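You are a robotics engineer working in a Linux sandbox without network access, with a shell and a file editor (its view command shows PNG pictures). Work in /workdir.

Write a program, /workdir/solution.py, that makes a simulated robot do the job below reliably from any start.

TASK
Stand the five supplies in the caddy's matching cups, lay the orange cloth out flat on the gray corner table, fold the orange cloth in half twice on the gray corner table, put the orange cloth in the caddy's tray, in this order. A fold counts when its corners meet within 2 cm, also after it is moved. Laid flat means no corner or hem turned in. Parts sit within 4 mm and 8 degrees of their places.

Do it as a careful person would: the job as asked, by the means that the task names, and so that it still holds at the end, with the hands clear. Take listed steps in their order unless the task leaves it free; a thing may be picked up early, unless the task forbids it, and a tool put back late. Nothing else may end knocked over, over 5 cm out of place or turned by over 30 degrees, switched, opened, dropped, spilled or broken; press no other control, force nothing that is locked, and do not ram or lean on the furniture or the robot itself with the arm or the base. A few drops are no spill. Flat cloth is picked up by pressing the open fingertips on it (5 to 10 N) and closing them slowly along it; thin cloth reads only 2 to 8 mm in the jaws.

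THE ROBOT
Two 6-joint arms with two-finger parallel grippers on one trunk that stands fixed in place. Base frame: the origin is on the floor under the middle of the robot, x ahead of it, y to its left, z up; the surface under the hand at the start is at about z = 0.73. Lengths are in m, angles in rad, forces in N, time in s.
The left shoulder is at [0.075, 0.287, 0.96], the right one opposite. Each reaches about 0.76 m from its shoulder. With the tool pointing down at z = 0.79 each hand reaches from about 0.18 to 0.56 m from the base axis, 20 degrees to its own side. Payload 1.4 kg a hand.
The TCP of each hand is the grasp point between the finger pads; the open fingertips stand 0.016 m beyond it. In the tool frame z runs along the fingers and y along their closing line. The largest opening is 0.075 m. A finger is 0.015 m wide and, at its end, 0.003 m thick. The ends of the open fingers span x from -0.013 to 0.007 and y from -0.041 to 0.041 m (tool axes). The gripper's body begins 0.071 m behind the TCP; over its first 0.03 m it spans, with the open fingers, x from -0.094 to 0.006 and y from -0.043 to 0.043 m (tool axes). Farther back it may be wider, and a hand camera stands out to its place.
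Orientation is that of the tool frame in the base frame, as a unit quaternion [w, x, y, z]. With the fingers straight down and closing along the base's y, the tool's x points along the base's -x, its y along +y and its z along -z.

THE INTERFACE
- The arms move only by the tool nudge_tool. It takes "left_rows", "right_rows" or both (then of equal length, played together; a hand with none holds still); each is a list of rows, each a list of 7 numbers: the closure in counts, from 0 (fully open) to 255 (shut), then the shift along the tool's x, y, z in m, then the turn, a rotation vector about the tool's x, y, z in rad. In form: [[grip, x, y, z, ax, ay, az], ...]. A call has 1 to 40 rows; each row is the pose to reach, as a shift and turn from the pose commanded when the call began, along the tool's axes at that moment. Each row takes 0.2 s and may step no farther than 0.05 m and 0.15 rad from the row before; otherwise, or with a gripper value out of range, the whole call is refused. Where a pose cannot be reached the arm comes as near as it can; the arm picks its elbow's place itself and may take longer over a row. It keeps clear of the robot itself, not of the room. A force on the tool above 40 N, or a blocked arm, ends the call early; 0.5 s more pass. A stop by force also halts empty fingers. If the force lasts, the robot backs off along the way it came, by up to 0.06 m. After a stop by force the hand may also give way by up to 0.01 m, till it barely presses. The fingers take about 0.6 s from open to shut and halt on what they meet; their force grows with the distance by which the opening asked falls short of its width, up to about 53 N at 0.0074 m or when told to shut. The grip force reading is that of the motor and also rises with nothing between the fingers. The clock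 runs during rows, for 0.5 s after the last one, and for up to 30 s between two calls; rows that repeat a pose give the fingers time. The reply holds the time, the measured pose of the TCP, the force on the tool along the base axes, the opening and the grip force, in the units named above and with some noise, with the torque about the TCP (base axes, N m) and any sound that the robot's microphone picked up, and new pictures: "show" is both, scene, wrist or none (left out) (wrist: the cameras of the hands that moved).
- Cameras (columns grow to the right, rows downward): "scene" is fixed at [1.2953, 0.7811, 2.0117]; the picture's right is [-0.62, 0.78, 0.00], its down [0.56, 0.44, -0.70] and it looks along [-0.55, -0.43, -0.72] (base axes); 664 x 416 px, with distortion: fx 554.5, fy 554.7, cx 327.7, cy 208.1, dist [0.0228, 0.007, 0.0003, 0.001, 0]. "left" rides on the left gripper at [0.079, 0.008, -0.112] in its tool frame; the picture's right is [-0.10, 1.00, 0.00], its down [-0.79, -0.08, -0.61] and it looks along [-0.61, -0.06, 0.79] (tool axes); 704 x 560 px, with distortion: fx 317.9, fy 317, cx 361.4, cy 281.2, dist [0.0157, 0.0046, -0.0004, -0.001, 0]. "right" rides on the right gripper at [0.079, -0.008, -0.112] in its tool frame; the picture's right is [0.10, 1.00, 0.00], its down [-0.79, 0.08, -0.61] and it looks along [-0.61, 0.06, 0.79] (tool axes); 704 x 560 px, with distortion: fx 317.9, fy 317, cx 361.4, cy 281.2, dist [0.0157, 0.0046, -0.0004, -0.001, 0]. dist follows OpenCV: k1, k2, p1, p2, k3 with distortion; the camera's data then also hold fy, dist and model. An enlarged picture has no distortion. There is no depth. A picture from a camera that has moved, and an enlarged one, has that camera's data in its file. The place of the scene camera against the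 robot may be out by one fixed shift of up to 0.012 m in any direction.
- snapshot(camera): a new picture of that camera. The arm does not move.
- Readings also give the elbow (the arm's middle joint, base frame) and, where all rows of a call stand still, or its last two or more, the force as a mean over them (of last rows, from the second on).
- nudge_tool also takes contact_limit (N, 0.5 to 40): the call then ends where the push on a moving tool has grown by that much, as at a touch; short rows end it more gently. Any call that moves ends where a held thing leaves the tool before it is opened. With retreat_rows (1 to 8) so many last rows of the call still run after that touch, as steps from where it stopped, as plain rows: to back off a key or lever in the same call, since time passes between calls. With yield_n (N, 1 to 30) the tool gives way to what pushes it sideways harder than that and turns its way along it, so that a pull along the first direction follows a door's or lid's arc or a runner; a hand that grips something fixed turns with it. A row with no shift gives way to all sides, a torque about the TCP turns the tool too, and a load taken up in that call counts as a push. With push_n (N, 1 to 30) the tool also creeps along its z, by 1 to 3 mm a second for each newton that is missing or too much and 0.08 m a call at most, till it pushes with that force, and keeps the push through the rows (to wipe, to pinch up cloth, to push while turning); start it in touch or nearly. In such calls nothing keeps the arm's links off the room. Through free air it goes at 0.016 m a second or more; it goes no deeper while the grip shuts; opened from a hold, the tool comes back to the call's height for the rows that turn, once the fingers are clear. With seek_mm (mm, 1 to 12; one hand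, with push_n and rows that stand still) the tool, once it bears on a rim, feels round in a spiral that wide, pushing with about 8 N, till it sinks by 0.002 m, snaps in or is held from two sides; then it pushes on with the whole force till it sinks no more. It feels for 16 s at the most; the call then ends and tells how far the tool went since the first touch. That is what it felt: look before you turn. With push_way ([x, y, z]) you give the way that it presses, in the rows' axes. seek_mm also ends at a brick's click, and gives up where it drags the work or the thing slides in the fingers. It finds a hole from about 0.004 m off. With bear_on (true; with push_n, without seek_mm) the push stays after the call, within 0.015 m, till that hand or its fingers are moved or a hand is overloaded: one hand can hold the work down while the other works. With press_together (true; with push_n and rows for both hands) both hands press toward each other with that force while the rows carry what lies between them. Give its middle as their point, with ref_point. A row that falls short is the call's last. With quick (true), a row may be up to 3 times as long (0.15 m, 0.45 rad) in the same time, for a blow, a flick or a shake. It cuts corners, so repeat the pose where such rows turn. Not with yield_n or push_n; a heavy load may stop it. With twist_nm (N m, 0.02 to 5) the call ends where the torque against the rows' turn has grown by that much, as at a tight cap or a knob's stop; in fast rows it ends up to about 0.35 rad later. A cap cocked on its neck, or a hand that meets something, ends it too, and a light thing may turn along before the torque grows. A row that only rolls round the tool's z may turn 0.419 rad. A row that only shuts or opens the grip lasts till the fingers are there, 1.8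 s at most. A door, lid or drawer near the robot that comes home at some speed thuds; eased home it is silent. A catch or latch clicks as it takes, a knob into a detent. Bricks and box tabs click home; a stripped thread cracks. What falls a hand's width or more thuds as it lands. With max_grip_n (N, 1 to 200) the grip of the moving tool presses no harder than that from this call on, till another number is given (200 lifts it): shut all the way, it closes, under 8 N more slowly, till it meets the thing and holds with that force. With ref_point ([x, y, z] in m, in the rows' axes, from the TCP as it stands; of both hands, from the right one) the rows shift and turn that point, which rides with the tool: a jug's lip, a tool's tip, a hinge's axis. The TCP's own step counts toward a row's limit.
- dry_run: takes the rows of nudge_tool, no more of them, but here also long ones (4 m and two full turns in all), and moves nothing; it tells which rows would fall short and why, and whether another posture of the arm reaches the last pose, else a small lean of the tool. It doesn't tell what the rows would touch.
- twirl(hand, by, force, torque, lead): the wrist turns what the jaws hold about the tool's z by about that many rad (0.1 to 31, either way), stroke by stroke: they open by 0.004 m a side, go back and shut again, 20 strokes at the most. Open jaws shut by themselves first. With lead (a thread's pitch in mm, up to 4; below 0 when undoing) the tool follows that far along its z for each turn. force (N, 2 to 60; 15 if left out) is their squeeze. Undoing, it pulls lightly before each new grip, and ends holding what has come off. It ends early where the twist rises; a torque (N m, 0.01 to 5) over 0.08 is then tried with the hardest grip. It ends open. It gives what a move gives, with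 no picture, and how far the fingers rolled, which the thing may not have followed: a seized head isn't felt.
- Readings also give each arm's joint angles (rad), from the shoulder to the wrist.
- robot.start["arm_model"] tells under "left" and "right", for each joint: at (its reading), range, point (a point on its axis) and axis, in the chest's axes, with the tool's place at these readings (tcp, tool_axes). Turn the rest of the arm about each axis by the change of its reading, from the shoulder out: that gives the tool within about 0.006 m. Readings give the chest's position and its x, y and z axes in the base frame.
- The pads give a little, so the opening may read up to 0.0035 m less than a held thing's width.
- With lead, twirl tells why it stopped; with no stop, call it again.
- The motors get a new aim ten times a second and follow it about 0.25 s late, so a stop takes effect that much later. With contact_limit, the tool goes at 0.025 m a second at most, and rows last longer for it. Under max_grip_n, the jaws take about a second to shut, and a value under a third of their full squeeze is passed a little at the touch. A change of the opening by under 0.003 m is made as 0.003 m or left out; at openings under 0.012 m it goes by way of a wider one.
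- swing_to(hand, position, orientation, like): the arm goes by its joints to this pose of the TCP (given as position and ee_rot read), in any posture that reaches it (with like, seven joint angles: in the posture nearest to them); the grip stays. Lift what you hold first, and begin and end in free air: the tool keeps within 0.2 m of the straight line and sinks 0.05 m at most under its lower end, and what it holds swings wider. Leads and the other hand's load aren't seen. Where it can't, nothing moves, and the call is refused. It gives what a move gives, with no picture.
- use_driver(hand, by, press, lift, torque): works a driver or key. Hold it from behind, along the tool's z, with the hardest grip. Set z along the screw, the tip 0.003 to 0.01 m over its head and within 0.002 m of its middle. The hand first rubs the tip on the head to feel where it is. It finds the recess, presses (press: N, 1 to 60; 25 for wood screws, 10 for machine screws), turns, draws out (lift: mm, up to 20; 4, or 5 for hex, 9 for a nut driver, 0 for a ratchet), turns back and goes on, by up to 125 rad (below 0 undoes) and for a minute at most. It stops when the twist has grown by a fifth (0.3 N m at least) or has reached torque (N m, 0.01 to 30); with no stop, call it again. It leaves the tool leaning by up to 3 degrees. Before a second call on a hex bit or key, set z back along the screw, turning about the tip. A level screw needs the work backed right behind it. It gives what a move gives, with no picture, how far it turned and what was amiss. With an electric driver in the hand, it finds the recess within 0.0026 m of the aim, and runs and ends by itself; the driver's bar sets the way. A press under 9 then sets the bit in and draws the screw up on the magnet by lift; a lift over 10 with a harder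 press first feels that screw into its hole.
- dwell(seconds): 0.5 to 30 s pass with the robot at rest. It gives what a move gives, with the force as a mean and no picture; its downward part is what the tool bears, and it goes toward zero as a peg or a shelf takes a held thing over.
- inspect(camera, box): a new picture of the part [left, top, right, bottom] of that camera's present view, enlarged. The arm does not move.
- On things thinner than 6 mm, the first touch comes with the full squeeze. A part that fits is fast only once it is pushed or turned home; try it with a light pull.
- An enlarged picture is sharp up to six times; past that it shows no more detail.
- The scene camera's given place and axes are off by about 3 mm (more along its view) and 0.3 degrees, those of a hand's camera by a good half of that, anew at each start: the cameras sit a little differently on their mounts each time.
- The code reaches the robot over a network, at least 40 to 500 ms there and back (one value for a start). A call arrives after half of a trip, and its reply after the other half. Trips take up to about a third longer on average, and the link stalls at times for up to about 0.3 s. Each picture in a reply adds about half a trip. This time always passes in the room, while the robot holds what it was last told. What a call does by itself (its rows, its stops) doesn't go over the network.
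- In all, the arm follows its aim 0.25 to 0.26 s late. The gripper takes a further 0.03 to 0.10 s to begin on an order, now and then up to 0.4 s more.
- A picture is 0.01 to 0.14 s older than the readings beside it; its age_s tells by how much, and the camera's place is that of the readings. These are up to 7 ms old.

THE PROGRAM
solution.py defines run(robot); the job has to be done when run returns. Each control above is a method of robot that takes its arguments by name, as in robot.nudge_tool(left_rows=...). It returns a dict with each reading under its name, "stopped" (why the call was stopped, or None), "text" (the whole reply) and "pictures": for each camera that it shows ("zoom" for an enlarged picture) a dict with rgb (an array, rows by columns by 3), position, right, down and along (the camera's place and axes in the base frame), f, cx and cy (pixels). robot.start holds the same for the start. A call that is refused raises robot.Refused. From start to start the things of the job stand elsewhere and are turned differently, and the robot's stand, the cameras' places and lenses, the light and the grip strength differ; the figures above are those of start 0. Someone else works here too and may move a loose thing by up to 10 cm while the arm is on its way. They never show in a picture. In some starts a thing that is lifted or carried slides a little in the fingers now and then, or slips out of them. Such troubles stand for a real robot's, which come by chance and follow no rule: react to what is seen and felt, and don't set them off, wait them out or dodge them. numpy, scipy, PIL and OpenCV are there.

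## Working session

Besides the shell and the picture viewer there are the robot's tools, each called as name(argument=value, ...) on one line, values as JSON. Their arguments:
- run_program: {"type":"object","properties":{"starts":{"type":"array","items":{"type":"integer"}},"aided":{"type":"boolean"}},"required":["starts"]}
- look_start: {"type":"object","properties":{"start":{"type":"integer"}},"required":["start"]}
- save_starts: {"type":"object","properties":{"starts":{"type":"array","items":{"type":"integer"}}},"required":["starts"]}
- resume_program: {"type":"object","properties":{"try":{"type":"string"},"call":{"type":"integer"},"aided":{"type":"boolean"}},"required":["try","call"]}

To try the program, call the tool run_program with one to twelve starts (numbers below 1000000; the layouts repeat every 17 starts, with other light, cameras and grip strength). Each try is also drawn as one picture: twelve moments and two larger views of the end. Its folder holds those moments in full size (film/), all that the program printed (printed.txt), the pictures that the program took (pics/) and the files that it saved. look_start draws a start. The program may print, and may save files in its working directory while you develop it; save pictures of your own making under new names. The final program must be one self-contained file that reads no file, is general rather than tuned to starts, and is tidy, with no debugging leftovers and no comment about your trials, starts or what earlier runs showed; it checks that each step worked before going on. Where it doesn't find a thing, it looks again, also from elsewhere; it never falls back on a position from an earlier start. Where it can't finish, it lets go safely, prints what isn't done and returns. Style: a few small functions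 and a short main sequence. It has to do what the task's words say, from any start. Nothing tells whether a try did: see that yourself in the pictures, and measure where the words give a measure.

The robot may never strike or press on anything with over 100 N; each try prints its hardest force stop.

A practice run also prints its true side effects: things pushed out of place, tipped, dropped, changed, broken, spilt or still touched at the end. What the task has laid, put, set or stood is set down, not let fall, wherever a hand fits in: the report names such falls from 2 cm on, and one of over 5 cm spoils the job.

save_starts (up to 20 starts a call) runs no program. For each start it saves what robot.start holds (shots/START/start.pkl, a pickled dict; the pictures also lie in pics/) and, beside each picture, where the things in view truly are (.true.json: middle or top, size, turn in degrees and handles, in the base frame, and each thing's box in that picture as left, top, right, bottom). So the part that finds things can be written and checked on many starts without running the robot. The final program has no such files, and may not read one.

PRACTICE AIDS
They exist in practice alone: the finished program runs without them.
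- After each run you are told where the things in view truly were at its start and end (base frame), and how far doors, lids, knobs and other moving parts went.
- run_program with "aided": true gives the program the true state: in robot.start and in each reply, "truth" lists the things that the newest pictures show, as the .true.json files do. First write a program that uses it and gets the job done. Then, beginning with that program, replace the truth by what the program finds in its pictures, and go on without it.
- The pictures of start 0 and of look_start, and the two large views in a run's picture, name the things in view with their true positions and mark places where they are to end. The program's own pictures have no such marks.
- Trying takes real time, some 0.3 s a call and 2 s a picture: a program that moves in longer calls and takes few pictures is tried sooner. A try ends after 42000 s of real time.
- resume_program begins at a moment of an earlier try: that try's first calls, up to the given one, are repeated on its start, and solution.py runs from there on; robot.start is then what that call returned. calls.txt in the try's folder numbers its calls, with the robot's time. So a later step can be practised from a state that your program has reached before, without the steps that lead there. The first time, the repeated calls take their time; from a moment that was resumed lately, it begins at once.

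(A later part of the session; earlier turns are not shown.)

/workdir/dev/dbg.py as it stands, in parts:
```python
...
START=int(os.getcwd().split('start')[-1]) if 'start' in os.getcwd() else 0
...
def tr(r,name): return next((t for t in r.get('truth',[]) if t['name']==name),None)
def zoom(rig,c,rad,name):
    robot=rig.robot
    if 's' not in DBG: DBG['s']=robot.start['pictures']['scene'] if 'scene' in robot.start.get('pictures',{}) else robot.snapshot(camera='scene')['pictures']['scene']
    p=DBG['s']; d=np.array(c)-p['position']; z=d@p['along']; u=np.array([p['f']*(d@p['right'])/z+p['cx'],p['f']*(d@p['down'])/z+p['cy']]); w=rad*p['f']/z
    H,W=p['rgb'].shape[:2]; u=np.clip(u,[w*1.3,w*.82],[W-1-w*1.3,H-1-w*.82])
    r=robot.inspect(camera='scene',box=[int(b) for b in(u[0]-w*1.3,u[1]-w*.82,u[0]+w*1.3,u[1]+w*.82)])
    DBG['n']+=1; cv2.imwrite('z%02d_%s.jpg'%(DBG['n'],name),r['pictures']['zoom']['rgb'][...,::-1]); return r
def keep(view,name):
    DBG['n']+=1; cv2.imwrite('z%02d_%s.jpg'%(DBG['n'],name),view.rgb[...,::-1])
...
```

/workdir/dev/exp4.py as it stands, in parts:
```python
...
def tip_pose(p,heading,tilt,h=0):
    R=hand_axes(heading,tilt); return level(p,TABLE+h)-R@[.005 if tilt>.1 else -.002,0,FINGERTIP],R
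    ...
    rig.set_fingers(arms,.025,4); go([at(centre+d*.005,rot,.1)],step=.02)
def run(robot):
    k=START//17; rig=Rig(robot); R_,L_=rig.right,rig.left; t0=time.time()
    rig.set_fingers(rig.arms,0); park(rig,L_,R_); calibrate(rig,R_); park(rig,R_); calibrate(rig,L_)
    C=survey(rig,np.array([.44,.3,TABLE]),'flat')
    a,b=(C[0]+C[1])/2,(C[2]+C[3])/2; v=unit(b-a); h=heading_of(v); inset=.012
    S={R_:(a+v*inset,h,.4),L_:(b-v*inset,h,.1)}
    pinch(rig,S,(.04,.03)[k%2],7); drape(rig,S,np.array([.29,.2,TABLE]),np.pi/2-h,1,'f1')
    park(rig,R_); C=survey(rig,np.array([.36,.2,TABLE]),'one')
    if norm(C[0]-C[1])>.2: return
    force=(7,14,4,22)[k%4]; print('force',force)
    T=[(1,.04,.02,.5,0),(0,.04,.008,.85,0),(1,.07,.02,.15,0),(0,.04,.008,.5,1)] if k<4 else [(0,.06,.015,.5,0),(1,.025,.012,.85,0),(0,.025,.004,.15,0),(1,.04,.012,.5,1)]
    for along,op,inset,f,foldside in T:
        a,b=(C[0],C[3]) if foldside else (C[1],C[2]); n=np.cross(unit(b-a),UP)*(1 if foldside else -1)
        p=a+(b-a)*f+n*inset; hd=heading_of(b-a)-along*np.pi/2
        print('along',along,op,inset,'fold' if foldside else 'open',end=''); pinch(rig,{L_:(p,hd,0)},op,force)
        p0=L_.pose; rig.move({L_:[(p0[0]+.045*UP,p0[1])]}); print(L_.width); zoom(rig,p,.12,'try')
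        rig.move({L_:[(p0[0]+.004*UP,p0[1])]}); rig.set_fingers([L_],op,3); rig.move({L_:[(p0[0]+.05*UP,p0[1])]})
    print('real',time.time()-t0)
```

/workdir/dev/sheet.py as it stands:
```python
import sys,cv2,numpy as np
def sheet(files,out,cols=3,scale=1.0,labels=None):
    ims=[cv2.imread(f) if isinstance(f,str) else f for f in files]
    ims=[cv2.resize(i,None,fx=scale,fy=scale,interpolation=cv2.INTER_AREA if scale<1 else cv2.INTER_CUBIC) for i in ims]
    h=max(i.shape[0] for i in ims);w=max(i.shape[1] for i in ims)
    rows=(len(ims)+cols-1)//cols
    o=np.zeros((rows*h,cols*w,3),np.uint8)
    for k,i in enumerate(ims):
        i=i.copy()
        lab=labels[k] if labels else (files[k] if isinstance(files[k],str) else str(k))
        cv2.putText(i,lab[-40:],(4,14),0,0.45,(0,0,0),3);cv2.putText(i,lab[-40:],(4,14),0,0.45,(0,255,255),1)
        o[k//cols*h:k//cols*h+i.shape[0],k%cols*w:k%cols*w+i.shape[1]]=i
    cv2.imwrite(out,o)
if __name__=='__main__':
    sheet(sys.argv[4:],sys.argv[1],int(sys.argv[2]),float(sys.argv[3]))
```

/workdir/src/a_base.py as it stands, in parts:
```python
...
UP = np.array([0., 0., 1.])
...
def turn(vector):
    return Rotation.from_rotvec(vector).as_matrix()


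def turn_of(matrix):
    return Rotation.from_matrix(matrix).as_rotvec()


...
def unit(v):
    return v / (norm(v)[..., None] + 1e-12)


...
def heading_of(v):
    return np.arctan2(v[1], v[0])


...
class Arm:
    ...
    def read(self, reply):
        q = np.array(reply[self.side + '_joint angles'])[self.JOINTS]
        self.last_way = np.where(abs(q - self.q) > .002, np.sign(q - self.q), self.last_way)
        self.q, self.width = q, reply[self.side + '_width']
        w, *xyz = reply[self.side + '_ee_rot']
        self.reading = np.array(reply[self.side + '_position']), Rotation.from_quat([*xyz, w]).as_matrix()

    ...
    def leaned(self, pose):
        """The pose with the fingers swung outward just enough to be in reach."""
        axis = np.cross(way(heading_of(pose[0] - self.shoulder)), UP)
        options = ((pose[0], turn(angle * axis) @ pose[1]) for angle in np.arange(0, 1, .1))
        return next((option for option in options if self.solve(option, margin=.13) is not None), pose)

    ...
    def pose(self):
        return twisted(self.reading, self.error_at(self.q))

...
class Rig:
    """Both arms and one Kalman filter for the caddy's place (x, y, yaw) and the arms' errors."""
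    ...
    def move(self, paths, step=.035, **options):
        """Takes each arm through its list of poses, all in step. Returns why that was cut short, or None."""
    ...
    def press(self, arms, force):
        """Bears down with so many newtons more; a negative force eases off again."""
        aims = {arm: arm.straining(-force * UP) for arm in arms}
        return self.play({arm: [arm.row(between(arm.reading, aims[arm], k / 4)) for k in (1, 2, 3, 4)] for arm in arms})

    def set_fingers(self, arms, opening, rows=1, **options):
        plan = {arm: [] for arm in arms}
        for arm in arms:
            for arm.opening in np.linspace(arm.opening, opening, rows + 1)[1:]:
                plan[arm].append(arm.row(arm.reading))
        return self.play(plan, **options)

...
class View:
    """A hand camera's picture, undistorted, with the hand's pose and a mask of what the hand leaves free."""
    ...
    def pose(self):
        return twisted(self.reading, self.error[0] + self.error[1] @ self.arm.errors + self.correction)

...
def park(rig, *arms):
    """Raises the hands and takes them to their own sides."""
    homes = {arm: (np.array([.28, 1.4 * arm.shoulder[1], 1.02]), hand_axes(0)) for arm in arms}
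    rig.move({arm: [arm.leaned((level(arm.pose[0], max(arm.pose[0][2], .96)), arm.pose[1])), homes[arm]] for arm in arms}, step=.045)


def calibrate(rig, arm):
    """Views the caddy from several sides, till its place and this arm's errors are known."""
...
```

run_program(starts=[3,20,37,54,71,88], aided=true)

```text
start 3: the program ran to its end; ended at 187 s after 100 calls; force stops 0; side effects: none; picture: runs/010_start3/film.png
truly, at the start (base frame, m): green caddy middle [0.33, -0.234, 0.742], turned -78.0 degrees; alcohol bottle middle [0.491, -0.486, 0.748], turned -91.0 degrees; glue stick middle [0.31, -0.553, 0.778], turned -151.0 degrees; grease jar middle [0.21, -0.584, 0.756], turned 16.0 degrees; needle tube middle [0.299, -0.495, 0.773], turned -94.0 degrees; oil bottle middle [0.336, -0.634, 0.74], turned -4.0 degrees; orange cloth middle [0.435, 0.264, 0.731], its own corners [[0.356, 0.471, 0.731], [0.233, 0.195, 0.731], [0.508, 0.066, 0.731], [0.63, 0.342, 0.733]], 100% lying open; gray corner table top [0.42, -0.191, 0.73], turned -90.0 degrees; caddy's tray top [0.296, -0.241, 0.734], turned -78.0 degrees; supplies board middle [0.299, -0.495, 0.736], turned -94.0 degrees; teal t-shirt middle [0.493, -0.696, 0.772], its own corners (two of the hem, then the upper outer ends) [[0.398, -0.706, 0.732], [0.515, -0.683, 0.731], [0.399, -0.77, 0.74], [0.417, -0.633, 0.733]], the middle of its top edge [0.577, -0.749, 0.74], 11% lying open
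truly, at the end (base frame, m): green caddy middle [0.33, -0.234, 0.742], turned -78.0 degrees; alcohol bottle middle [0.491, -0.486, 0.748], turned -91.0 degrees; glue stick middle [0.31, -0.553, 0.778], turned -151.0 degrees; grease jar middle [0.21, -0.584, 0.756], turned 16.0 degrees; needle tube middle [0.299, -0.495, 0.773], turned -94.0 degrees; oil bottle middle [0.336, -0.634, 0.74], turned -4.0 degrees; orange cloth middle [0.348, 0.157, 0.737], its own corners [[0.388, 0.309, 0.732], [0.383, 0.055, 0.731], [0.44, 0.018, 0.731], [0.426, 0.292, 0.734]], 49% lying open; gray corner table top [0.42, -0.191, 0.73], turned -90.0 degrees; caddy's tray top [0.296, -0.241, 0.734], turned -78.0 degrees; supplies board middle [0.299, -0.495, 0.736], turned -94.0 degrees; teal t-shirt middle [0.493, -0.696, 0.772], its own corners (two of the hem, then the upper outer ends) [[0.398, -0.706, 0.732], [0.515, -0.683, 0.731], [0.399, -0.77, 0.74], [0.417, -0.633, 0.733]], the middle of its top edge [0.577, -0.749, 0.74], 11% lying open
flat sides [298. 294. 288. 300.] gaps [302, 301, 303, 302, 432, 423] t 43.7
 pinch  [[0, 1, 2], [1, 0, 1]] [[0, 2, 1], [2, 1, 0]] [[4, 1, 0], [1, 2, 0]] F [9.0, 8.9] w [0.0022, 0.0023] one sides [ 83. 303. 151. 292.] gaps [288, 301, 60, 38, 316, 279] t 90.3
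force 7
along 1 0.04 0.02 open pinch  [[2, -1, 5]] [[1, 1, 0]] [[1, 1, 0]] F [4.6] w [0.002] 0.002
along 0 0.04 0.008 open pinch  [[1, -3, 4]] [[2, 0, 0]] [[3, 6, -1]] F [7.2] w [0.0] 0.0
along 1 0.07 0.02 open pinch  [[-1, -1, 2]] [[-1, 0, 0]] [[-2, 0, 0]] F [7.9] w [0.0042] 0.004
along 0 0.04 0.008 fold pinch  [[1, 0, -1]] [[1, 1, -2]] [[0, -3, -1]] F [2.9] w [0.0031] 0.0023
real 1037.3080394268036

start 20: the program ran to its end; ended at 211 s after 95 calls; force stops 0; side effects: none; picture: runs/010_start20/film.png
truly, at the start (base frame, m): green caddy middle [0.33, -0.234, 0.742], turned -78.0 degrees; alcohol bottle middle [0.491, -0.486, 0.748], turned -91.0 degrees; glue stick middle [0.31, -0.553, 0.778], turned -151.0 degrees; grease jar middle [0.21, -0.584, 0.756], turned 16.0 degrees; needle tube middle [0.299, -0.495, 0.773], turned -94.0 degrees; oil bottle middle [0.336, -0.634, 0.74], turned -4.0 degrees; orange cloth middle [0.435, 0.264, 0.731], its own corners [[0.356, 0.471, 0.731], [0.233, 0.195, 0.731], [0.508, 0.066, 0.731], [0.63, 0.342, 0.733]], 100% lying open; gray corner table top [0.42, -0.191, 0.73], turned -90.0 degrees; caddy's tray top [0.296, -0.241, 0.734], turned -78.0 degrees; supplies board middle [0.299, -0.495, 0.736], turned -94.0 degrees; teal t-shirt middle [0.493, -0.696, 0.772], its own corners (two of the hem, then the upper outer ends) [[0.398, -0.706, 0.732], [0.515, -0.683, 0.731], [0.399, -0.77, 0.74], [0.417, -0.633, 0.733]], the middle of its top edge [0.577, -0.749, 0.74], 11% lying open
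truly, at the end (base frame, m): green caddy middle [0.33, -0.234, 0.742], turned -78.0 degrees; alcohol bottle middle [0.491, -0.486, 0.748], turned -91.0 degrees; glue stick middle [0.31, -0.553, 0.778], turned -151.0 degrees; grease jar middle [0.21, -0.584, 0.756], turned 16.0 degrees; needle tube middle [0.299, -0.495, 0.773], turned -94.0 degrees; oil bottle middle [0.336, -0.634, 0.74], turned -4.0 degrees; orange cloth middle [0.348, 0.182, 0.737], its own corners [[0.404, 0.335, 0.735], [0.394, 0.039, 0.731], [0.408, 0.036, 0.731], [0.419, 0.32, 0.732]], 46% lying open; gray corner table top [0.42, -0.191, 0.73], turned -90.0 degrees; caddy's tray top [0.296, -0.241, 0.734], turned -78.0 degrees; supplies board middle [0.299, -0.495, 0.736], turned -94.0 degrees; teal t-shirt middle [0.493, -0.696, 0.772], its own corners (two of the hem, then the upper outer ends) [[0.398, -0.706, 0.732], [0.515, -0.683, 0.731], [0.399, -0.77, 0.74], [0.417, -0.633, 0.733]], the middle of its top edge [0.577, -0.749, 0.74], 11% lying open
flat sides [301. 299. 296. 302.] gaps [302, 301, 303, 302, 432, 423] t 53.1
 pinch  [[1, 1, 2], [0, 1, 7]] [[0, 1, 0], [1, 2, 6]] [[3, 2, 0], [0, 2, 6]] F [9.3, 10.9] w [0.0018, 0.0018] one sides [ 80. 311. 125. 291.] gaps [303, 300, 9, 11, 310, 293] t 106.5
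force 14
along 1 0.04 0.02 open pinch  [[-1, -1, 5]] [[-1, -1, 4]] [[-2, -1, 4]] F [18.6] w [0.0021] 0.0021
along 0 0.04 0.008 open pinch  [[0, 0, 6]] [[1, 1, 4]] [[1, -1, 5]] F [18.6] w [0.0047] 0.0034
along 1 0.07 0.02 open pinch  [[-1, 0, 5]] [[-1, 1, 3]] [[-2, -2, 3]] F [17.3] w [0.0034] 0.0034
along 0 0.04 0.008 fold pinch  [[0, 0, 4]] [[1, 0, 3]] [[0, -12, 3]] F [20.6] w [0.0029] 0.0026
real 1176.4844481945038

start 37: the program ran to its end; ended at 174 s after 95 calls; force stops 0; side effects: none; picture: runs/010_start37/film.png
truly, at the start (base frame, m): green caddy middle [0.33, -0.234, 0.742], turned -78.0 degrees; alcohol bottle middle [0.491, -0.486, 0.748], turned -91.0 degrees; glue stick middle [0.31, -0.553, 0.778], turned -151.0 degrees; grease jar middle [0.21, -0.584, 0.756], turned 16.0 degrees; needle tube middle [0.299, -0.495, 0.773], turned -94.0 degrees; oil bottle middle [0.336, -0.634, 0.74], turned -4.0 degrees; orange cloth middle [0.435, 0.264, 0.731], its own corners [[0.356, 0.471, 0.731], [0.233, 0.195, 0.731], [0.508, 0.066, 0.731], [0.63, 0.342, 0.733]], 100% lying open; gray corner table top [0.42, -0.191, 0.73], turned -90.0 degrees; caddy's tray top [0.296, -0.241, 0.734], turned -78.0 degrees; supplies board middle [0.299, -0.495, 0.736], turned -94.0 degrees; teal t-shirt middle [0.493, -0.696, 0.772], its own corners (two of the hem, then the upper outer ends) [[0.398, -0.706, 0.732], [0.515, -0.683, 0.731], [0.399, -0.77, 0.74], [0.417, -0.633, 0.733]], the middle of its top edge [0.577, -0.749, 0.74], 11% lying open
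truly, at the end (base frame, m): green caddy middle [0.33, -0.234, 0.742], turned -78.0 degrees; alcohol bottle middle [0.491, -0.486, 0.748], turned -91.0 degrees; glue stick middle [0.31, -0.553, 0.778], turned -151.0 degrees; grease jar middle [0.21, -0.584, 0.756], turned 16.0 degrees; needle tube middle [0.299, -0.495, 0.773], turned -94.0 degrees; oil bottle middle [0.336, -0.634, 0.74], turned -4.0 degrees; orange cloth middle [0.374, 0.199, 0.735], its own corners [[0.433, 0.338, 0.732], [0.462, 0.129, 0.731], [0.475, 0.114, 0.731], [0.456, 0.314, 0.74]], 49% lying open; gray corner table top [0.42, -0.191, 0.73], turned -90.0 degrees; caddy's tray top [0.296, -0.241, 0.734], turned -78.0 degrees; supplies board middle [0.299, -0.495, 0.736], turned -94.0 degrees; teal t-shirt middle [0.493, -0.696, 0.772], its own corners (two of the hem, then the upper outer ends) [[0.398, -0.706, 0.732], [0.515, -0.683, 0.731], [0.399, -0.77, 0.74], [0.417, -0.633, 0.733]], the middle of its top edge [0.577, -0.749, 0.74], 11% lying open
flat sides [300. 296. 280. 300.] gaps [302, 301, 303, 302, 432, 423] t 45.0
 pinch  [[0, -1, 4], [1, 1, 2]] [[-1, 0, 3], [0, 1, 1]] [[2, 2, 3], [0, 0, 1]] F [10.8, 10.0] w [0.0021, 0.0021] one sides [174. 204. 157. 296.] gaps [300, 299, 21, 41, 321, 278] t 93.5
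force 4
along 1 0.04 0.02 open pinch  [[-3, 0, 1]] [[-2, 0, 1]] [[-3, 0, 1]] F [5.8] w [0.0024] 0.0024
along 0 0.04 0.008 open pinch  [[0, 1, 2]] [[0, 2, 1]] [[0, 3, 1]] F [9.0] w [0.0007] 0.0007
along 1 0.07 0.02 open pinch  [[0, 1, 2]] [[0, 2, 1]] [[-1, 1, 1]] F [6.7] w [0.0028] 0.0028
along 0 0.04 0.008 fold pinch  [[1, 3, 0]] [[2, 3, -1]] [[1, -3, -1]] F [5.7] w [0.0] 0.0
real 850.8963868618011

start 54: the program ran to its end; ended at 177 s after 95 calls; force stops 0; side effects: none; picture: runs/010_start54/film.png
truly, at the start (base frame, m): green caddy middle [0.33, -0.234, 0.742], turned -78.0 degrees; alcohol bottle middle [0.491, -0.486, 0.748], turned -91.0 degrees; glue stick middle [0.31, -0.553, 0.778], turned -151.0 degrees; grease jar middle [0.21, -0.584, 0.756], turned 16.0 degrees; needle tube middle [0.299, -0.495, 0.773], turned -94.0 degrees; oil bottle middle [0.336, -0.634, 0.74], turned -4.0 degrees; orange cloth middle [0.435, 0.264, 0.731], its own corners [[0.356, 0.471, 0.731], [0.233, 0.195, 0.731], [0.508, 0.066, 0.731], [0.63, 0.342, 0.733]], 100% lying open; gray corner table top [0.42, -0.191, 0.73], turned -90.0 degrees; caddy's tray top [0.296, -0.241, 0.734], turned -78.0 degrees; supplies board middle [0.299, -0.495, 0.736], turned -94.0 degrees; teal t-shirt middle [0.493, -0.696, 0.772], its own corners (two of the hem, then the upper outer ends) [[0.398, -0.706, 0.732], [0.515, -0.683, 0.731], [0.399, -0.77, 0.74], [0.417, -0.633, 0.733]], the middle of its top edge [0.577, -0.749, 0.74], 11% lying open
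truly, at the end (base frame, m): green caddy middle [0.33, -0.234, 0.742], turned -78.0 degrees; alcohol bottle middle [0.491, -0.486, 0.748], turned -91.0 degrees; glue stick middle [0.31, -0.553, 0.778], turned -151.0 degrees; grease jar middle [0.21, -0.584, 0.756], turned 16.0 degrees; needle tube middle [0.299, -0.495, 0.773], turned -94.0 degrees; oil bottle middle [0.336, -0.634, 0.74], turned -4.0 degrees; orange cloth middle [0.348, 0.169, 0.736], its own corners [[0.367, 0.336, 0.731], [0.417, 0.046, 0.731], [0.431, 0.014, 0.731], [0.427, 0.306, 0.735]], 52% lying open; gray corner table top [0.42, -0.191, 0.73], turned -90.0 degrees; caddy's tray top [0.296, -0.241, 0.734], turned -78.0 degrees; supplies board middle [0.299, -0.495, 0.736], turned -94.0 degrees; teal t-shirt middle [0.493, -0.696, 0.772], its own corners (two of the hem, then the upper outer ends) [[0.398, -0.706, 0.732], [0.515, -0.683, 0.731], [0.399, -0.77, 0.74], [0.417, -0.633, 0.733]], the middle of its top edge [0.577, -0.749, 0.74], 11% lying open
flat sides [296. 291. 276. 297.] gaps [302, 301, 303, 302, 432, 423] t 42.9
 pinch  [[1, -1, 8], [0, 1, 1]] [[1, -1, 6], [0, 2, 0]] [[10, -2, 9], [-1, 2, 2]] F [1.1, 1.0] w [0.0015, 0.0015] one sides [ 81. 295. 152. 291.] gaps [302, 301, 35, 57, 337, 268] t 83.2
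force 22
along 1 0.04 0.02 open pinch  [[-2, 0, 2]] [[-2, 0, 0]] [[-3, 3, 0]] F [22.2] w [0.0028] 0.0028
along 0 0.04 0.008 open pinch  [[0, -1, 1]] [[0, 1, -1]] [[1, 2, -1]] F [24.0] w [0.0056] 0.0022
along 1 0.07 0.02 open pinch  [[-3, 1, 2]] [[-4, 2, 0]] [[-4, 2, 0]] F [22.9] w [0.0065] 0.0034
along 0 0.04 0.008 fold pinch  [[0, -1, 1]] [[1, 0, -1]] [[1, -10, -1]] F [21.1] w [0.005] 0.0019
real 1012.3062827587128

start 71: the program ran to its end; ended at 173 s after 98 calls; force stops 0; side effects: none; picture: runs/010_start71/film.png
truly, at the start (base frame, m): green caddy middle [0.33, -0.234, 0.742], turned -78.0 degrees; alcohol bottle middle [0.491, -0.486, 0.748], turned -91.0 degrees; glue stick middle [0.31, -0.553, 0.778], turned -151.0 degrees; grease jar middle [0.21, -0.584, 0.756], turned 16.0 degrees; needle tube middle [0.299, -0.495, 0.773], turned -94.0 degrees; oil bottle middle [0.336, -0.634, 0.74], turned -4.0 degrees; orange cloth middle [0.435, 0.264, 0.731], its own corners [[0.356, 0.471, 0.731], [0.233, 0.195, 0.731], [0.508, 0.066, 0.731], [0.63, 0.342, 0.733]], 100% lying open; gray corner table top [0.42, -0.191, 0.73], turned -90.0 degrees; caddy's tray top [0.296, -0.241, 0.734], turned -78.0 degrees; supplies board middle [0.299, -0.495, 0.736], turned -94.0 degrees; teal t-shirt middle [0.493, -0.696, 0.772], its own corners (two of the hem, then the upper outer ends) [[0.398, -0.706, 0.732], [0.515, -0.683, 0.731], [0.399, -0.77, 0.74], [0.417, -0.633, 0.733]], the middle of its top edge [0.577, -0.749, 0.74], 11% lying open
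truly, at the end (base frame, m): green caddy middle [0.33, -0.234, 0.742], turned -78.0 degrees; alcohol bottle middle [0.491, -0.486, 0.748], turned -91.0 degrees; glue stick middle [0.31, -0.553, 0.778], turned -151.0 degrees; grease jar middle [0.21, -0.584, 0.756], turned 16.0 degrees; needle tube middle [0.299, -0.495, 0.773], turned -94.0 degrees; oil bottle middle [0.336, -0.634, 0.74], turned -4.0 degrees; orange cloth middle [0.359, 0.201, 0.736], its own corners [[0.425, 0.349, 0.732], [0.411, 0.065, 0.731], [0.412, 0.05, 0.731], [0.432, 0.337, 0.733]], 48% lying open; gray corner table top [0.42, -0.191, 0.73], turned -90.0 degrees; caddy's tray top [0.296, -0.241, 0.734], turned -78.0 degrees; supplies board middle [0.299, -0.495, 0.736], turned -94.0 degrees; teal t-shirt middle [0.493, -0.696, 0.772], its own corners (two of the hem, then the upper outer ends) [[0.398, -0.706, 0.732], [0.515, -0.683, 0.731], [0.399, -0.77, 0.74], [0.417, -0.633, 0.733]], the middle of its top edge [0.577, -0.749, 0.74], 11% lying open
flat sides [301. 297. 292. 301.] gaps [302, 301, 303, 302, 432, 423] t 42.4
 pinch  [[0, 0, 4], [2, 0, 4]] [[-1, 0, 3], [1, 0, 3]] [[0, 2, 3], [1, 1, 2]] F [10.7, 11.9] w [0.0023, 0.0023] one sides [ 74. 311. 131. 304.] gaps [300, 299, 8, 8, 307, 292] t 86.6
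force 7
along 0 0.06 0.015 open pinch  [[0, -4, 5]] [[3, -1, 1]] [[3, -1, 1]] F [6.0] w [0.0027] 0.0027
along 1 0.025 0.012 open pinch  [[0, 0, 3]] [[-1, 0, 2]] [[-1, 3, 3]] F [-0.2] w [0.0] 0.0
along 0 0.025 0.004 open pinch  [[-2, 0, 5]] [[-1, 0, 1]] [[-1, -2, 1]] F [6.0] w [0.0016] 0.0
along 1 0.04 0.012 fold pinch  [[-2, 1, 1]] [[-2, 2, 0]] [[-2, 1, 1]] F [9.3] w [0.0016] 0.0008
real 927.1348698139191

start 88: the program ran to its end; ended at 182 s after 96 calls; force stops 0; side effects: none; picture: runs/010_start88/film.png
truly, at the start (base frame, m): green caddy middle [0.33, -0.234, 0.742], turned -78.0 degrees; alcohol bottle middle [0.491, -0.486, 0.748], turned -91.0 degrees; glue stick middle [0.31, -0.553, 0.778], turned -151.0 degrees; grease jar middle [0.21, -0.584, 0.756], turned 16.0 degrees; needle tube middle [0.299, -0.495, 0.773], turned -94.0 degrees; oil bottle middle [0.336, -0.634, 0.74], turned -4.0 degrees; orange cloth middle [0.435, 0.264, 0.731], its own corners [[0.356, 0.471, 0.731], [0.233, 0.195, 0.731], [0.508, 0.066, 0.731], [0.63, 0.342, 0.733]], 100% lying open; gray corner table top [0.42, -0.191, 0.73], turned -90.0 degrees; caddy's tray top [0.296, -0.241, 0.734], turned -78.0 degrees; supplies board middle [0.299, -0.495, 0.736], turned -94.0 degrees; teal t-shirt middle [0.493, -0.696, 0.772], its own corners (two of the hem, then the upper outer ends) [[0.398, -0.706, 0.732], [0.515, -0.683, 0.731], [0.399, -0.77, 0.74], [0.417, -0.633, 0.733]], the middle of its top edge [0.577, -0.749, 0.74], 11% lying open
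truly, at the end (base frame, m): green caddy middle [0.33, -0.234, 0.742], turned -78.0 degrees; alcohol bottle middle [0.491, -0.486, 0.748], turned -91.0 degrees; glue stick middle [0.31, -0.553, 0.778], turned -151.0 degrees; grease jar middle [0.21, -0.584, 0.756], turned 16.0 degrees; needle tube middle [0.299, -0.495, 0.773], turned -94.0 degrees; oil bottle middle [0.336, -0.634, 0.74], turned -4.0 degrees; orange cloth middle [0.411, 0.102, 0.738], its own corners [[0.358, 0.08, 0.731], [0.434, 0.078, 0.744], [0.411, 0.004, 0.733], [0.559, 0.152, 0.732]], 40% lying open; gray corner table top [0.42, -0.191, 0.73], turned -90.0 degrees; caddy's tray top [0.296, -0.241, 0.734], turned -78.0 degrees; supplies board middle [0.299, -0.495, 0.736], turned -94.0 degrees; teal t-shirt middle [0.493, -0.696, 0.772], its own corners (two of the hem, then the upper outer ends) [[0.398, -0.706, 0.732], [0.515, -0.683, 0.731], [0.399, -0.77, 0.74], [0.417, -0.633, 0.733]], the middle of its top edge [0.577, -0.749, 0.74], 11% lying open
flat sides [300. 297. 284. 302.] gaps [302, 301, 303, 302, 432, 423] t 44.8
 pinch  [[2, -1, 9], [1, 1, 4]] [[1, -1, 7], [1, 2, 3]] [[8, -1, 10], [0, 1, 5]] F [0.4, 0.6] w [0.0018, 0.0] one sides [123.  74. 125.  73.] gaps [74, 206, 68, 212, 83, 149] t 87.3
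force 14
along 0 0.06 0.015 open pinch  [[-1, 0, 2]] [[1, 1, 0]] [[-2, 14, -1]] F [17.1] w [0.0077] 0.0075
along 1 0.025 0.012 open pinch  [[-1, 0, 3]] [[-1, -1, 0]] [[-1, -4, 6]] F [1.5] w [0.0] 0.0
along 0 0.025 0.004 open pinch fell short [[1, -5, 7]] [[2, 0, 0]] [[0, 0, 2]] F [0.0] w [0.0] 0.0
along 1 0.04 0.012 fold pinch  [[1, 1, 4]] [[0, -1, 2]] [[-1, -7, 4]] F [1.4] w [0.0] 0.0
real 850.2940139770508
```

```bash
cd /workdir; python3 dev/sheet.py dev/s1.png 6 0.42 runs/010_start{3,20,37,54,71}/z0[345678]*.jpg; for s in 54 88; do sed -n 24,32p runs/010_start$s/trace.txt | cut -c1-330; done
```

```text
24 48.5 {'right_rows': 20, 'left_rows': 20} | l [0.473 0.395 0.777] q[-0.28  0.82  1.48  0.76  1.62  0.85] w0.0301 F[0.0, 0.0, 1.6] | r [0.374 0.142 0.775] q[ 0.94  1.06  1.06  0.63  1.51 -0.17] w0.0301 F[2.3, 3.3, 0.8] 
25 49.5 {'right_rows': 2, 'left_rows': 2} | l [0.467 0.394 0.754] q[-0.28  0.86  1.51  0.72  1.63  0.85] w0.0301 F[0.8, 0.0, 0.5] | r [0.368 0.144 0.755] q[ 0.96  1.09  1.08  0.59  1.51 -0.18] w0.0301 F[-0.3, -0.7, 2.9] 
26 50.7 {'right_rows': 3, 'left_rows': 3} | l [0.467 0.393 0.747] q[-0.28  0.88  1.51  0.7   1.63  0.85] w0.0301 F[-3.0, -0.5, 4.1] | r [0.368 0.146 0.754] q[ 0.96  1.1   1.08  0.58  1.51 -0.18] w0.0301 F[-3.5, -5.3, 5.1] 
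27 52.1 {'right_rows': 4, 'left_rows': 4} | l [0.466 0.394 0.746] q[-0.28  0.88  1.51  0.7   1.63  0.85] w0.0301 F[-2.8, -1.2, 9.2] | r [0.368 0.145 0.753] q[ 0.96  1.1   1.07  0.59  1.51 -0.19] w0.0301 F[-3.8, -5.8, 11.8] 
28 55.6 {'right_rows': 10, 'left_rows': 10} | l [0.465 0.392 0.747] q[-0.28  0.88  1.51  0.71  1.62  0.85] w0.0062 F[0.8, 0.4, 0.2] | r [0.373 0.153 0.756] q[ 0.96  1.1   1.07  0.55  1.5  -0.19] w0.0059 F[1.1, 0.8, 0.9] ['stopped in row 8 (left hand): the held thing left the tool; the commanded pose is now the measured one']
29 56.7 {'right_rows': 2, 'left_rows': 2} | l [0.465 0.393 0.747] q[-0.28  0.88  1.51  0.71  1.62  0.85] w0.0015 F[-0.7, 0.5, 1.0] | r [0.373 0.153 0.756] q[ 0.96  1.1   1.07  0.55  1.5  -0.19] w0.0015 F[1.2, 1.8, 1.1] 
30 58.1 {'right_rows': 4, 'left_rows': 4} | l [0.471 0.392 0.754] q[-0.28  0.87  1.5   0.72  1.61  0.85] w0.0015 F[0.0, -0.8, -1.3] | r [0.38  0.163 0.773] q[ 0.96  1.08  1.04  0.55  1.5  -0.19] w0.0015 F[-0.4, -1.6, -1.2] 
31 60.9 {'right_rows': 10, 'left_rows': 10} | l [0.465 0.391 0.925] q[-0.27  0.64  1.18  1.26  1.62  0.85] w0.0015 F[-1.0, -0.7, -2.0] | r [0.37  0.152 0.951] q[ 0.96  1.03  0.42  1.24  1.5  -0.18] w0.0015 F[-1.6, -3.0, -0.6] 
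32 63.5 {'right_rows': 9, 'left_rows': 9} | l [0.501 0.329 0.939] q[-0.13  0.7   1.02  1.38  1.64  1.38] w0.0015 F[-1.9, -0.7, -0.5] | r [0.496 0.067 0.926] q[ 0.66  1.07  0.46  1.17  1.29 -0.82] w0.0015 F[-1.1, -0.2, 0.9] 
24 50.9 {'right_rows': 21, 'left_rows': 21} | l [0.483 0.401 0.778] q[-0.29  0.86  1.42  0.79  1.62  0.83] w0.03 F[-0.1, -0.7, 2.2] | r [0.381 0.146 0.776] q[ 0.93  1.1   0.98  0.68  1.52 -0.17] w0.03 F[1.3, 1.2, 2.4] 
25 52.0 {'right_rows': 2, 'left_rows': 2} | l [0.477 0.4   0.752] q[-0.29  0.91  1.44  0.75  1.62  0.83] w0.03 F[0.9, 0.5, 2.0] | r [0.373 0.145 0.755] q[ 0.94  1.11  1.04  0.61  1.51 -0.18] w0.03 F[-3.8, -6.5, 3.7] 
26 53.2 {'right_rows': 3, 'left_rows': 3} | l [0.477 0.4   0.75 ] q[-0.29  0.92  1.44  0.74  1.62  0.83] w0.03 F[-1.0, -1.2, 3.3] | r [0.374 0.148 0.755] q[ 0.95  1.12  1.02  0.61  1.51 -0.19] w0.03 F[-0.6, -1.4, 3.8] 
27 54.7 {'right_rows': 4, 'left_rows': 4} | l [0.477 0.4   0.749] q[-0.29  0.92  1.44  0.74  1.62  0.83] w0.03 F[2.4, -0.1, 9.5] | r [0.373 0.147 0.754] q[ 0.95  1.13  1.01  0.62  1.51 -0.19] w0.03 F[-1.0, -2.6, 12.5] 
28 58.3 {'right_rows': 10, 'left_rows': 10} | l [0.477 0.399 0.751] q[-0.29  0.92  1.43  0.75  1.61  0.84] w0.0 F[3.3, -0.1, 0.4] | r [0.376 0.154 0.756] q[ 0.95  1.13  1.01  0.6   1.5  -0.19] w0.0025 F[1.2, 1.1, 1.1] ['stopped in row 9 (left hand): the held thing left the tool; the commanded pose is now the measured one']
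29 59.6 {'right_rows': 2, 'left_rows': 2} | l [0.477 0.399 0.751] q[-0.29  0.92  1.43  0.75  1.61  0.84] w0.0 F[-0.6, -0.2, 0.6] | r [0.376 0.154 0.756] q[ 0.95  1.13  1.    0.6   1.5  -0.19] w0.0018 F[-0.1, -1.1, 0.4] 
30 61.1 {'right_rows': 4, 'left_rows': 4} | l [0.482 0.401 0.757] q[-0.29  0.91  1.43  0.75  1.61  0.84] w0.0 F[1.3, -0.1, -2.4] | r [0.383 0.164 0.773] q[ 0.95  1.11  0.98  0.6   1.5  -0.19] w0.0018 F[-1.5, -2.4, -1.7] 
31 63.6 {'right_rows': 9, 'left_rows': 9} | l [0.477 0.398 0.926] q[-0.29  0.71  1.08  1.3   1.61  0.84] w0.0 F[-1.4, -0.4, -2.1] | r [0.373 0.151 0.927] q[ 0.94  0.9   0.78  0.98  1.51 -0.19] w0.0018 F[-2.4, -2.6, -1.6] 
32 66.3 {'right_rows': 9, 'left_rows': 9} | l [0.5   0.333 0.935] q[-0.14  0.71  1.04  1.37  1.63  1.37] w0.0 F[-3.0, 0.0, -0.8] | r [0.497 0.065 0.949] q[ 0.65  1.01  0.5   1.15  1.28 -0.83] w0.0018 F[-3.2, -1.9, -0.6] 
```

View /workdir/dev/s1.png

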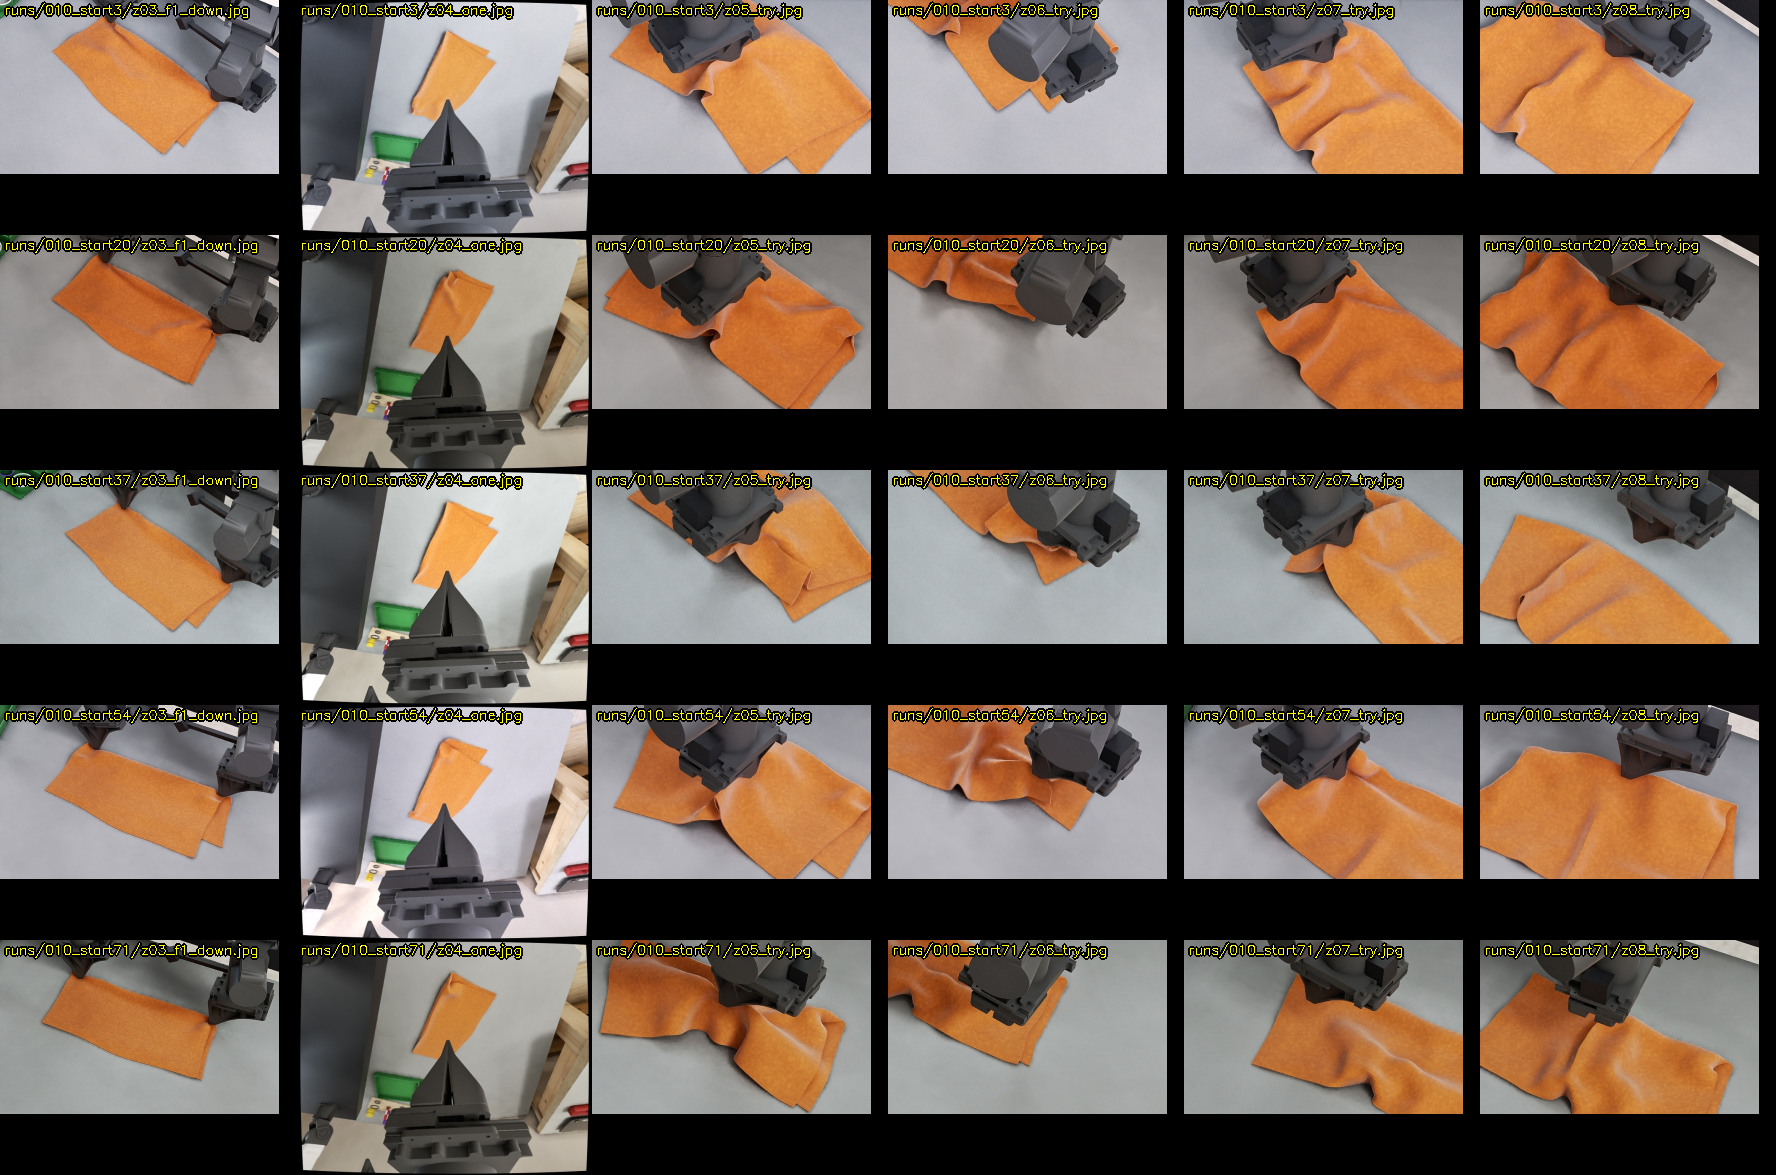

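```bash
cd /workdir; python3 dev/sheet.py dev/s1.png 3 0.9 runs/010_start{3,20,54}/z05*.jpg runs/010_start{3,20,54}/z02*.jpg runs/010_start{3,20,54}/z03*.jpg
```

```text
(no output)
```

View /workdir/dev/s1.png

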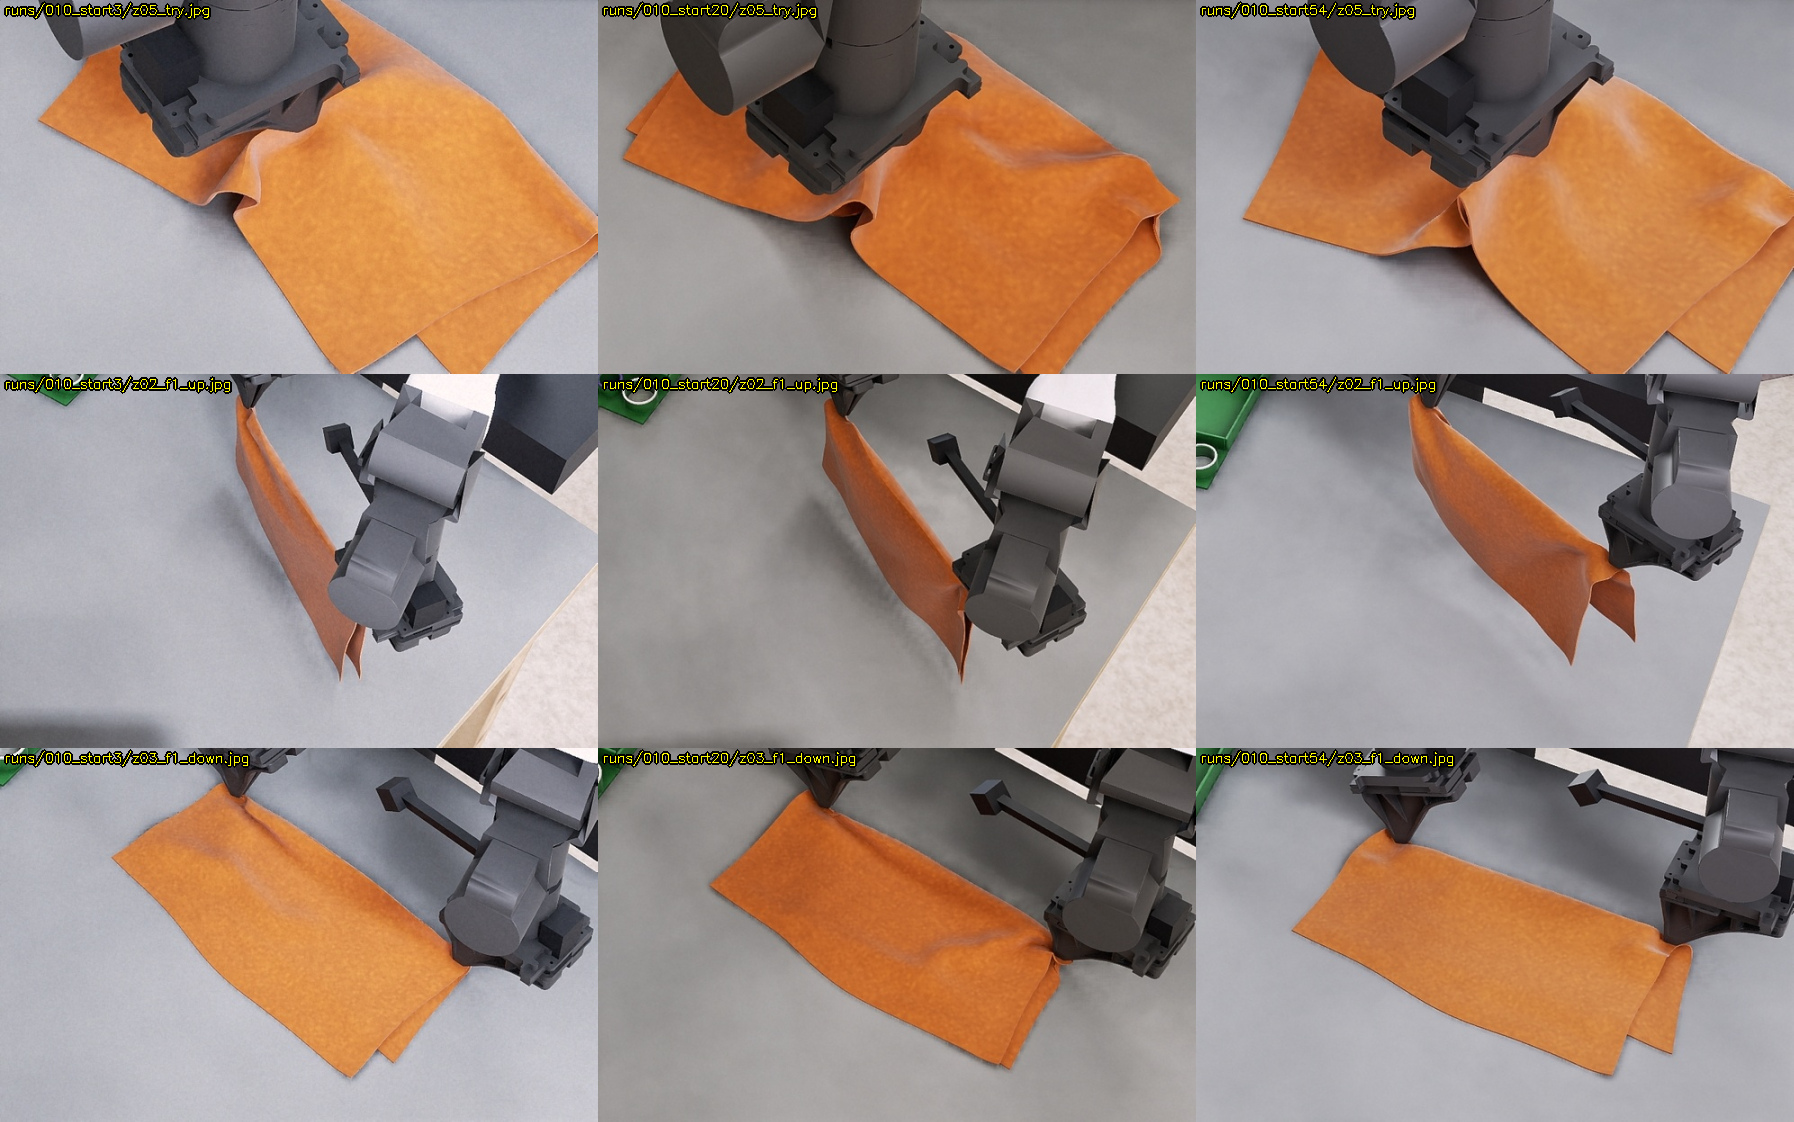

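```bash
cd /workdir
python3 - <<'E'
s=open('dev/exp4.py').read()
k=s.index('def run')
s=s[:k]+'''def run(robot):
    k=START//17; rig=Rig(robot); R_,L_=rig.right,rig.left; t0=time.time(); arms=[R_,L_]
    rig.set_fingers(rig.arms,0); park(rig,L_,R_); calibrate(rig,R_); park(rig,R_); calibrate(rig,L_)
    force,opening,step=[(7,.04,.005),(15,.04,.005),(15,.028,.0047),(7,.04,.02),(15,.055,.005),(25,.04,.005)][k%6]; print(force,opening,step)
    def corners(): return np.array(tr(robot.snapshot(camera='scene'),'orange cloth')['own_corners'])[[1,2,3,0]]
    C=np.array(tr(robot.start,'orange cloth')['own_corners'])[[1,2,3,0]]
    for n,roll in enumerate((0,.025,-.025,.05,-.05,0)):
        a,b=(C[0]+C[1])/2,(C[2]+C[3])/2; v=unit(b-a); h=heading_of(v); u=np.cross(v,UP)
        S={R_:(a+v*.02,h,.4),L_:(b-v*.02,h,.1)}
        def P(a,z): p,R=tip_pose(*S[a],z); return p,turn(roll*v)@R
        rig.set_fingers(arms,opening)
        rig.move({a:([a.leaned(P(a,.1))] if n==0 else [])+[P(a,.02)] for a in arms})
        for _ in range(3): rig.move({a:[P(a,.012)] for a in arms})
        rig.move({a:[P(a,0)] for a in arms},step=.004)
        rl=lambda:[int(1e3*turn_of(a.pose[1]@tip_pose(*S[a])[1].T)@v) for a in arms]
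        r0=rl(); rig.press(arms,force); r1=rl(); p1=[a.pose[0] for a in arms]
        r=rig.set_fingers(arms,0,round(opening/step),show='wrist' if n==0 else 'none'); C1=corners(); d=(C1-C)@u*1e3; w=[a.width for a in arms]
        if n==0:
            for a in arms: keep(View(a,r['pictures'][a.side]),'shut')
        print('roll',roll,r0,r1,rl(),'drift',[int(1e3*(a.pose[0]-p)@u) for a,p in zip(arms,p1)],'R',d[[0,1]].round(),'L',d[[3,2]].round(),w,'STOP' if r['stopped'] else '',end=' ')
        if r['stopped']: rig.press(arms,force)
        rig.set_fingers(arms,opening+.004,round(opening/step)); rig.press(arms,-force); rig.move({a:[P(a,.025)] for a in arms})
        C2=corners(); print('back',((C2-C)@u*1e3).round()); C=C2
    zoom(rig,C.mean(0),.22,'end')
'''
open('dev/exp5.py','w').write(s)
E
cat src/a_base.py dev/dbg.py dev/exp5.py > solution.py; python3 -c "import solution"
```

```text
(no output)
```

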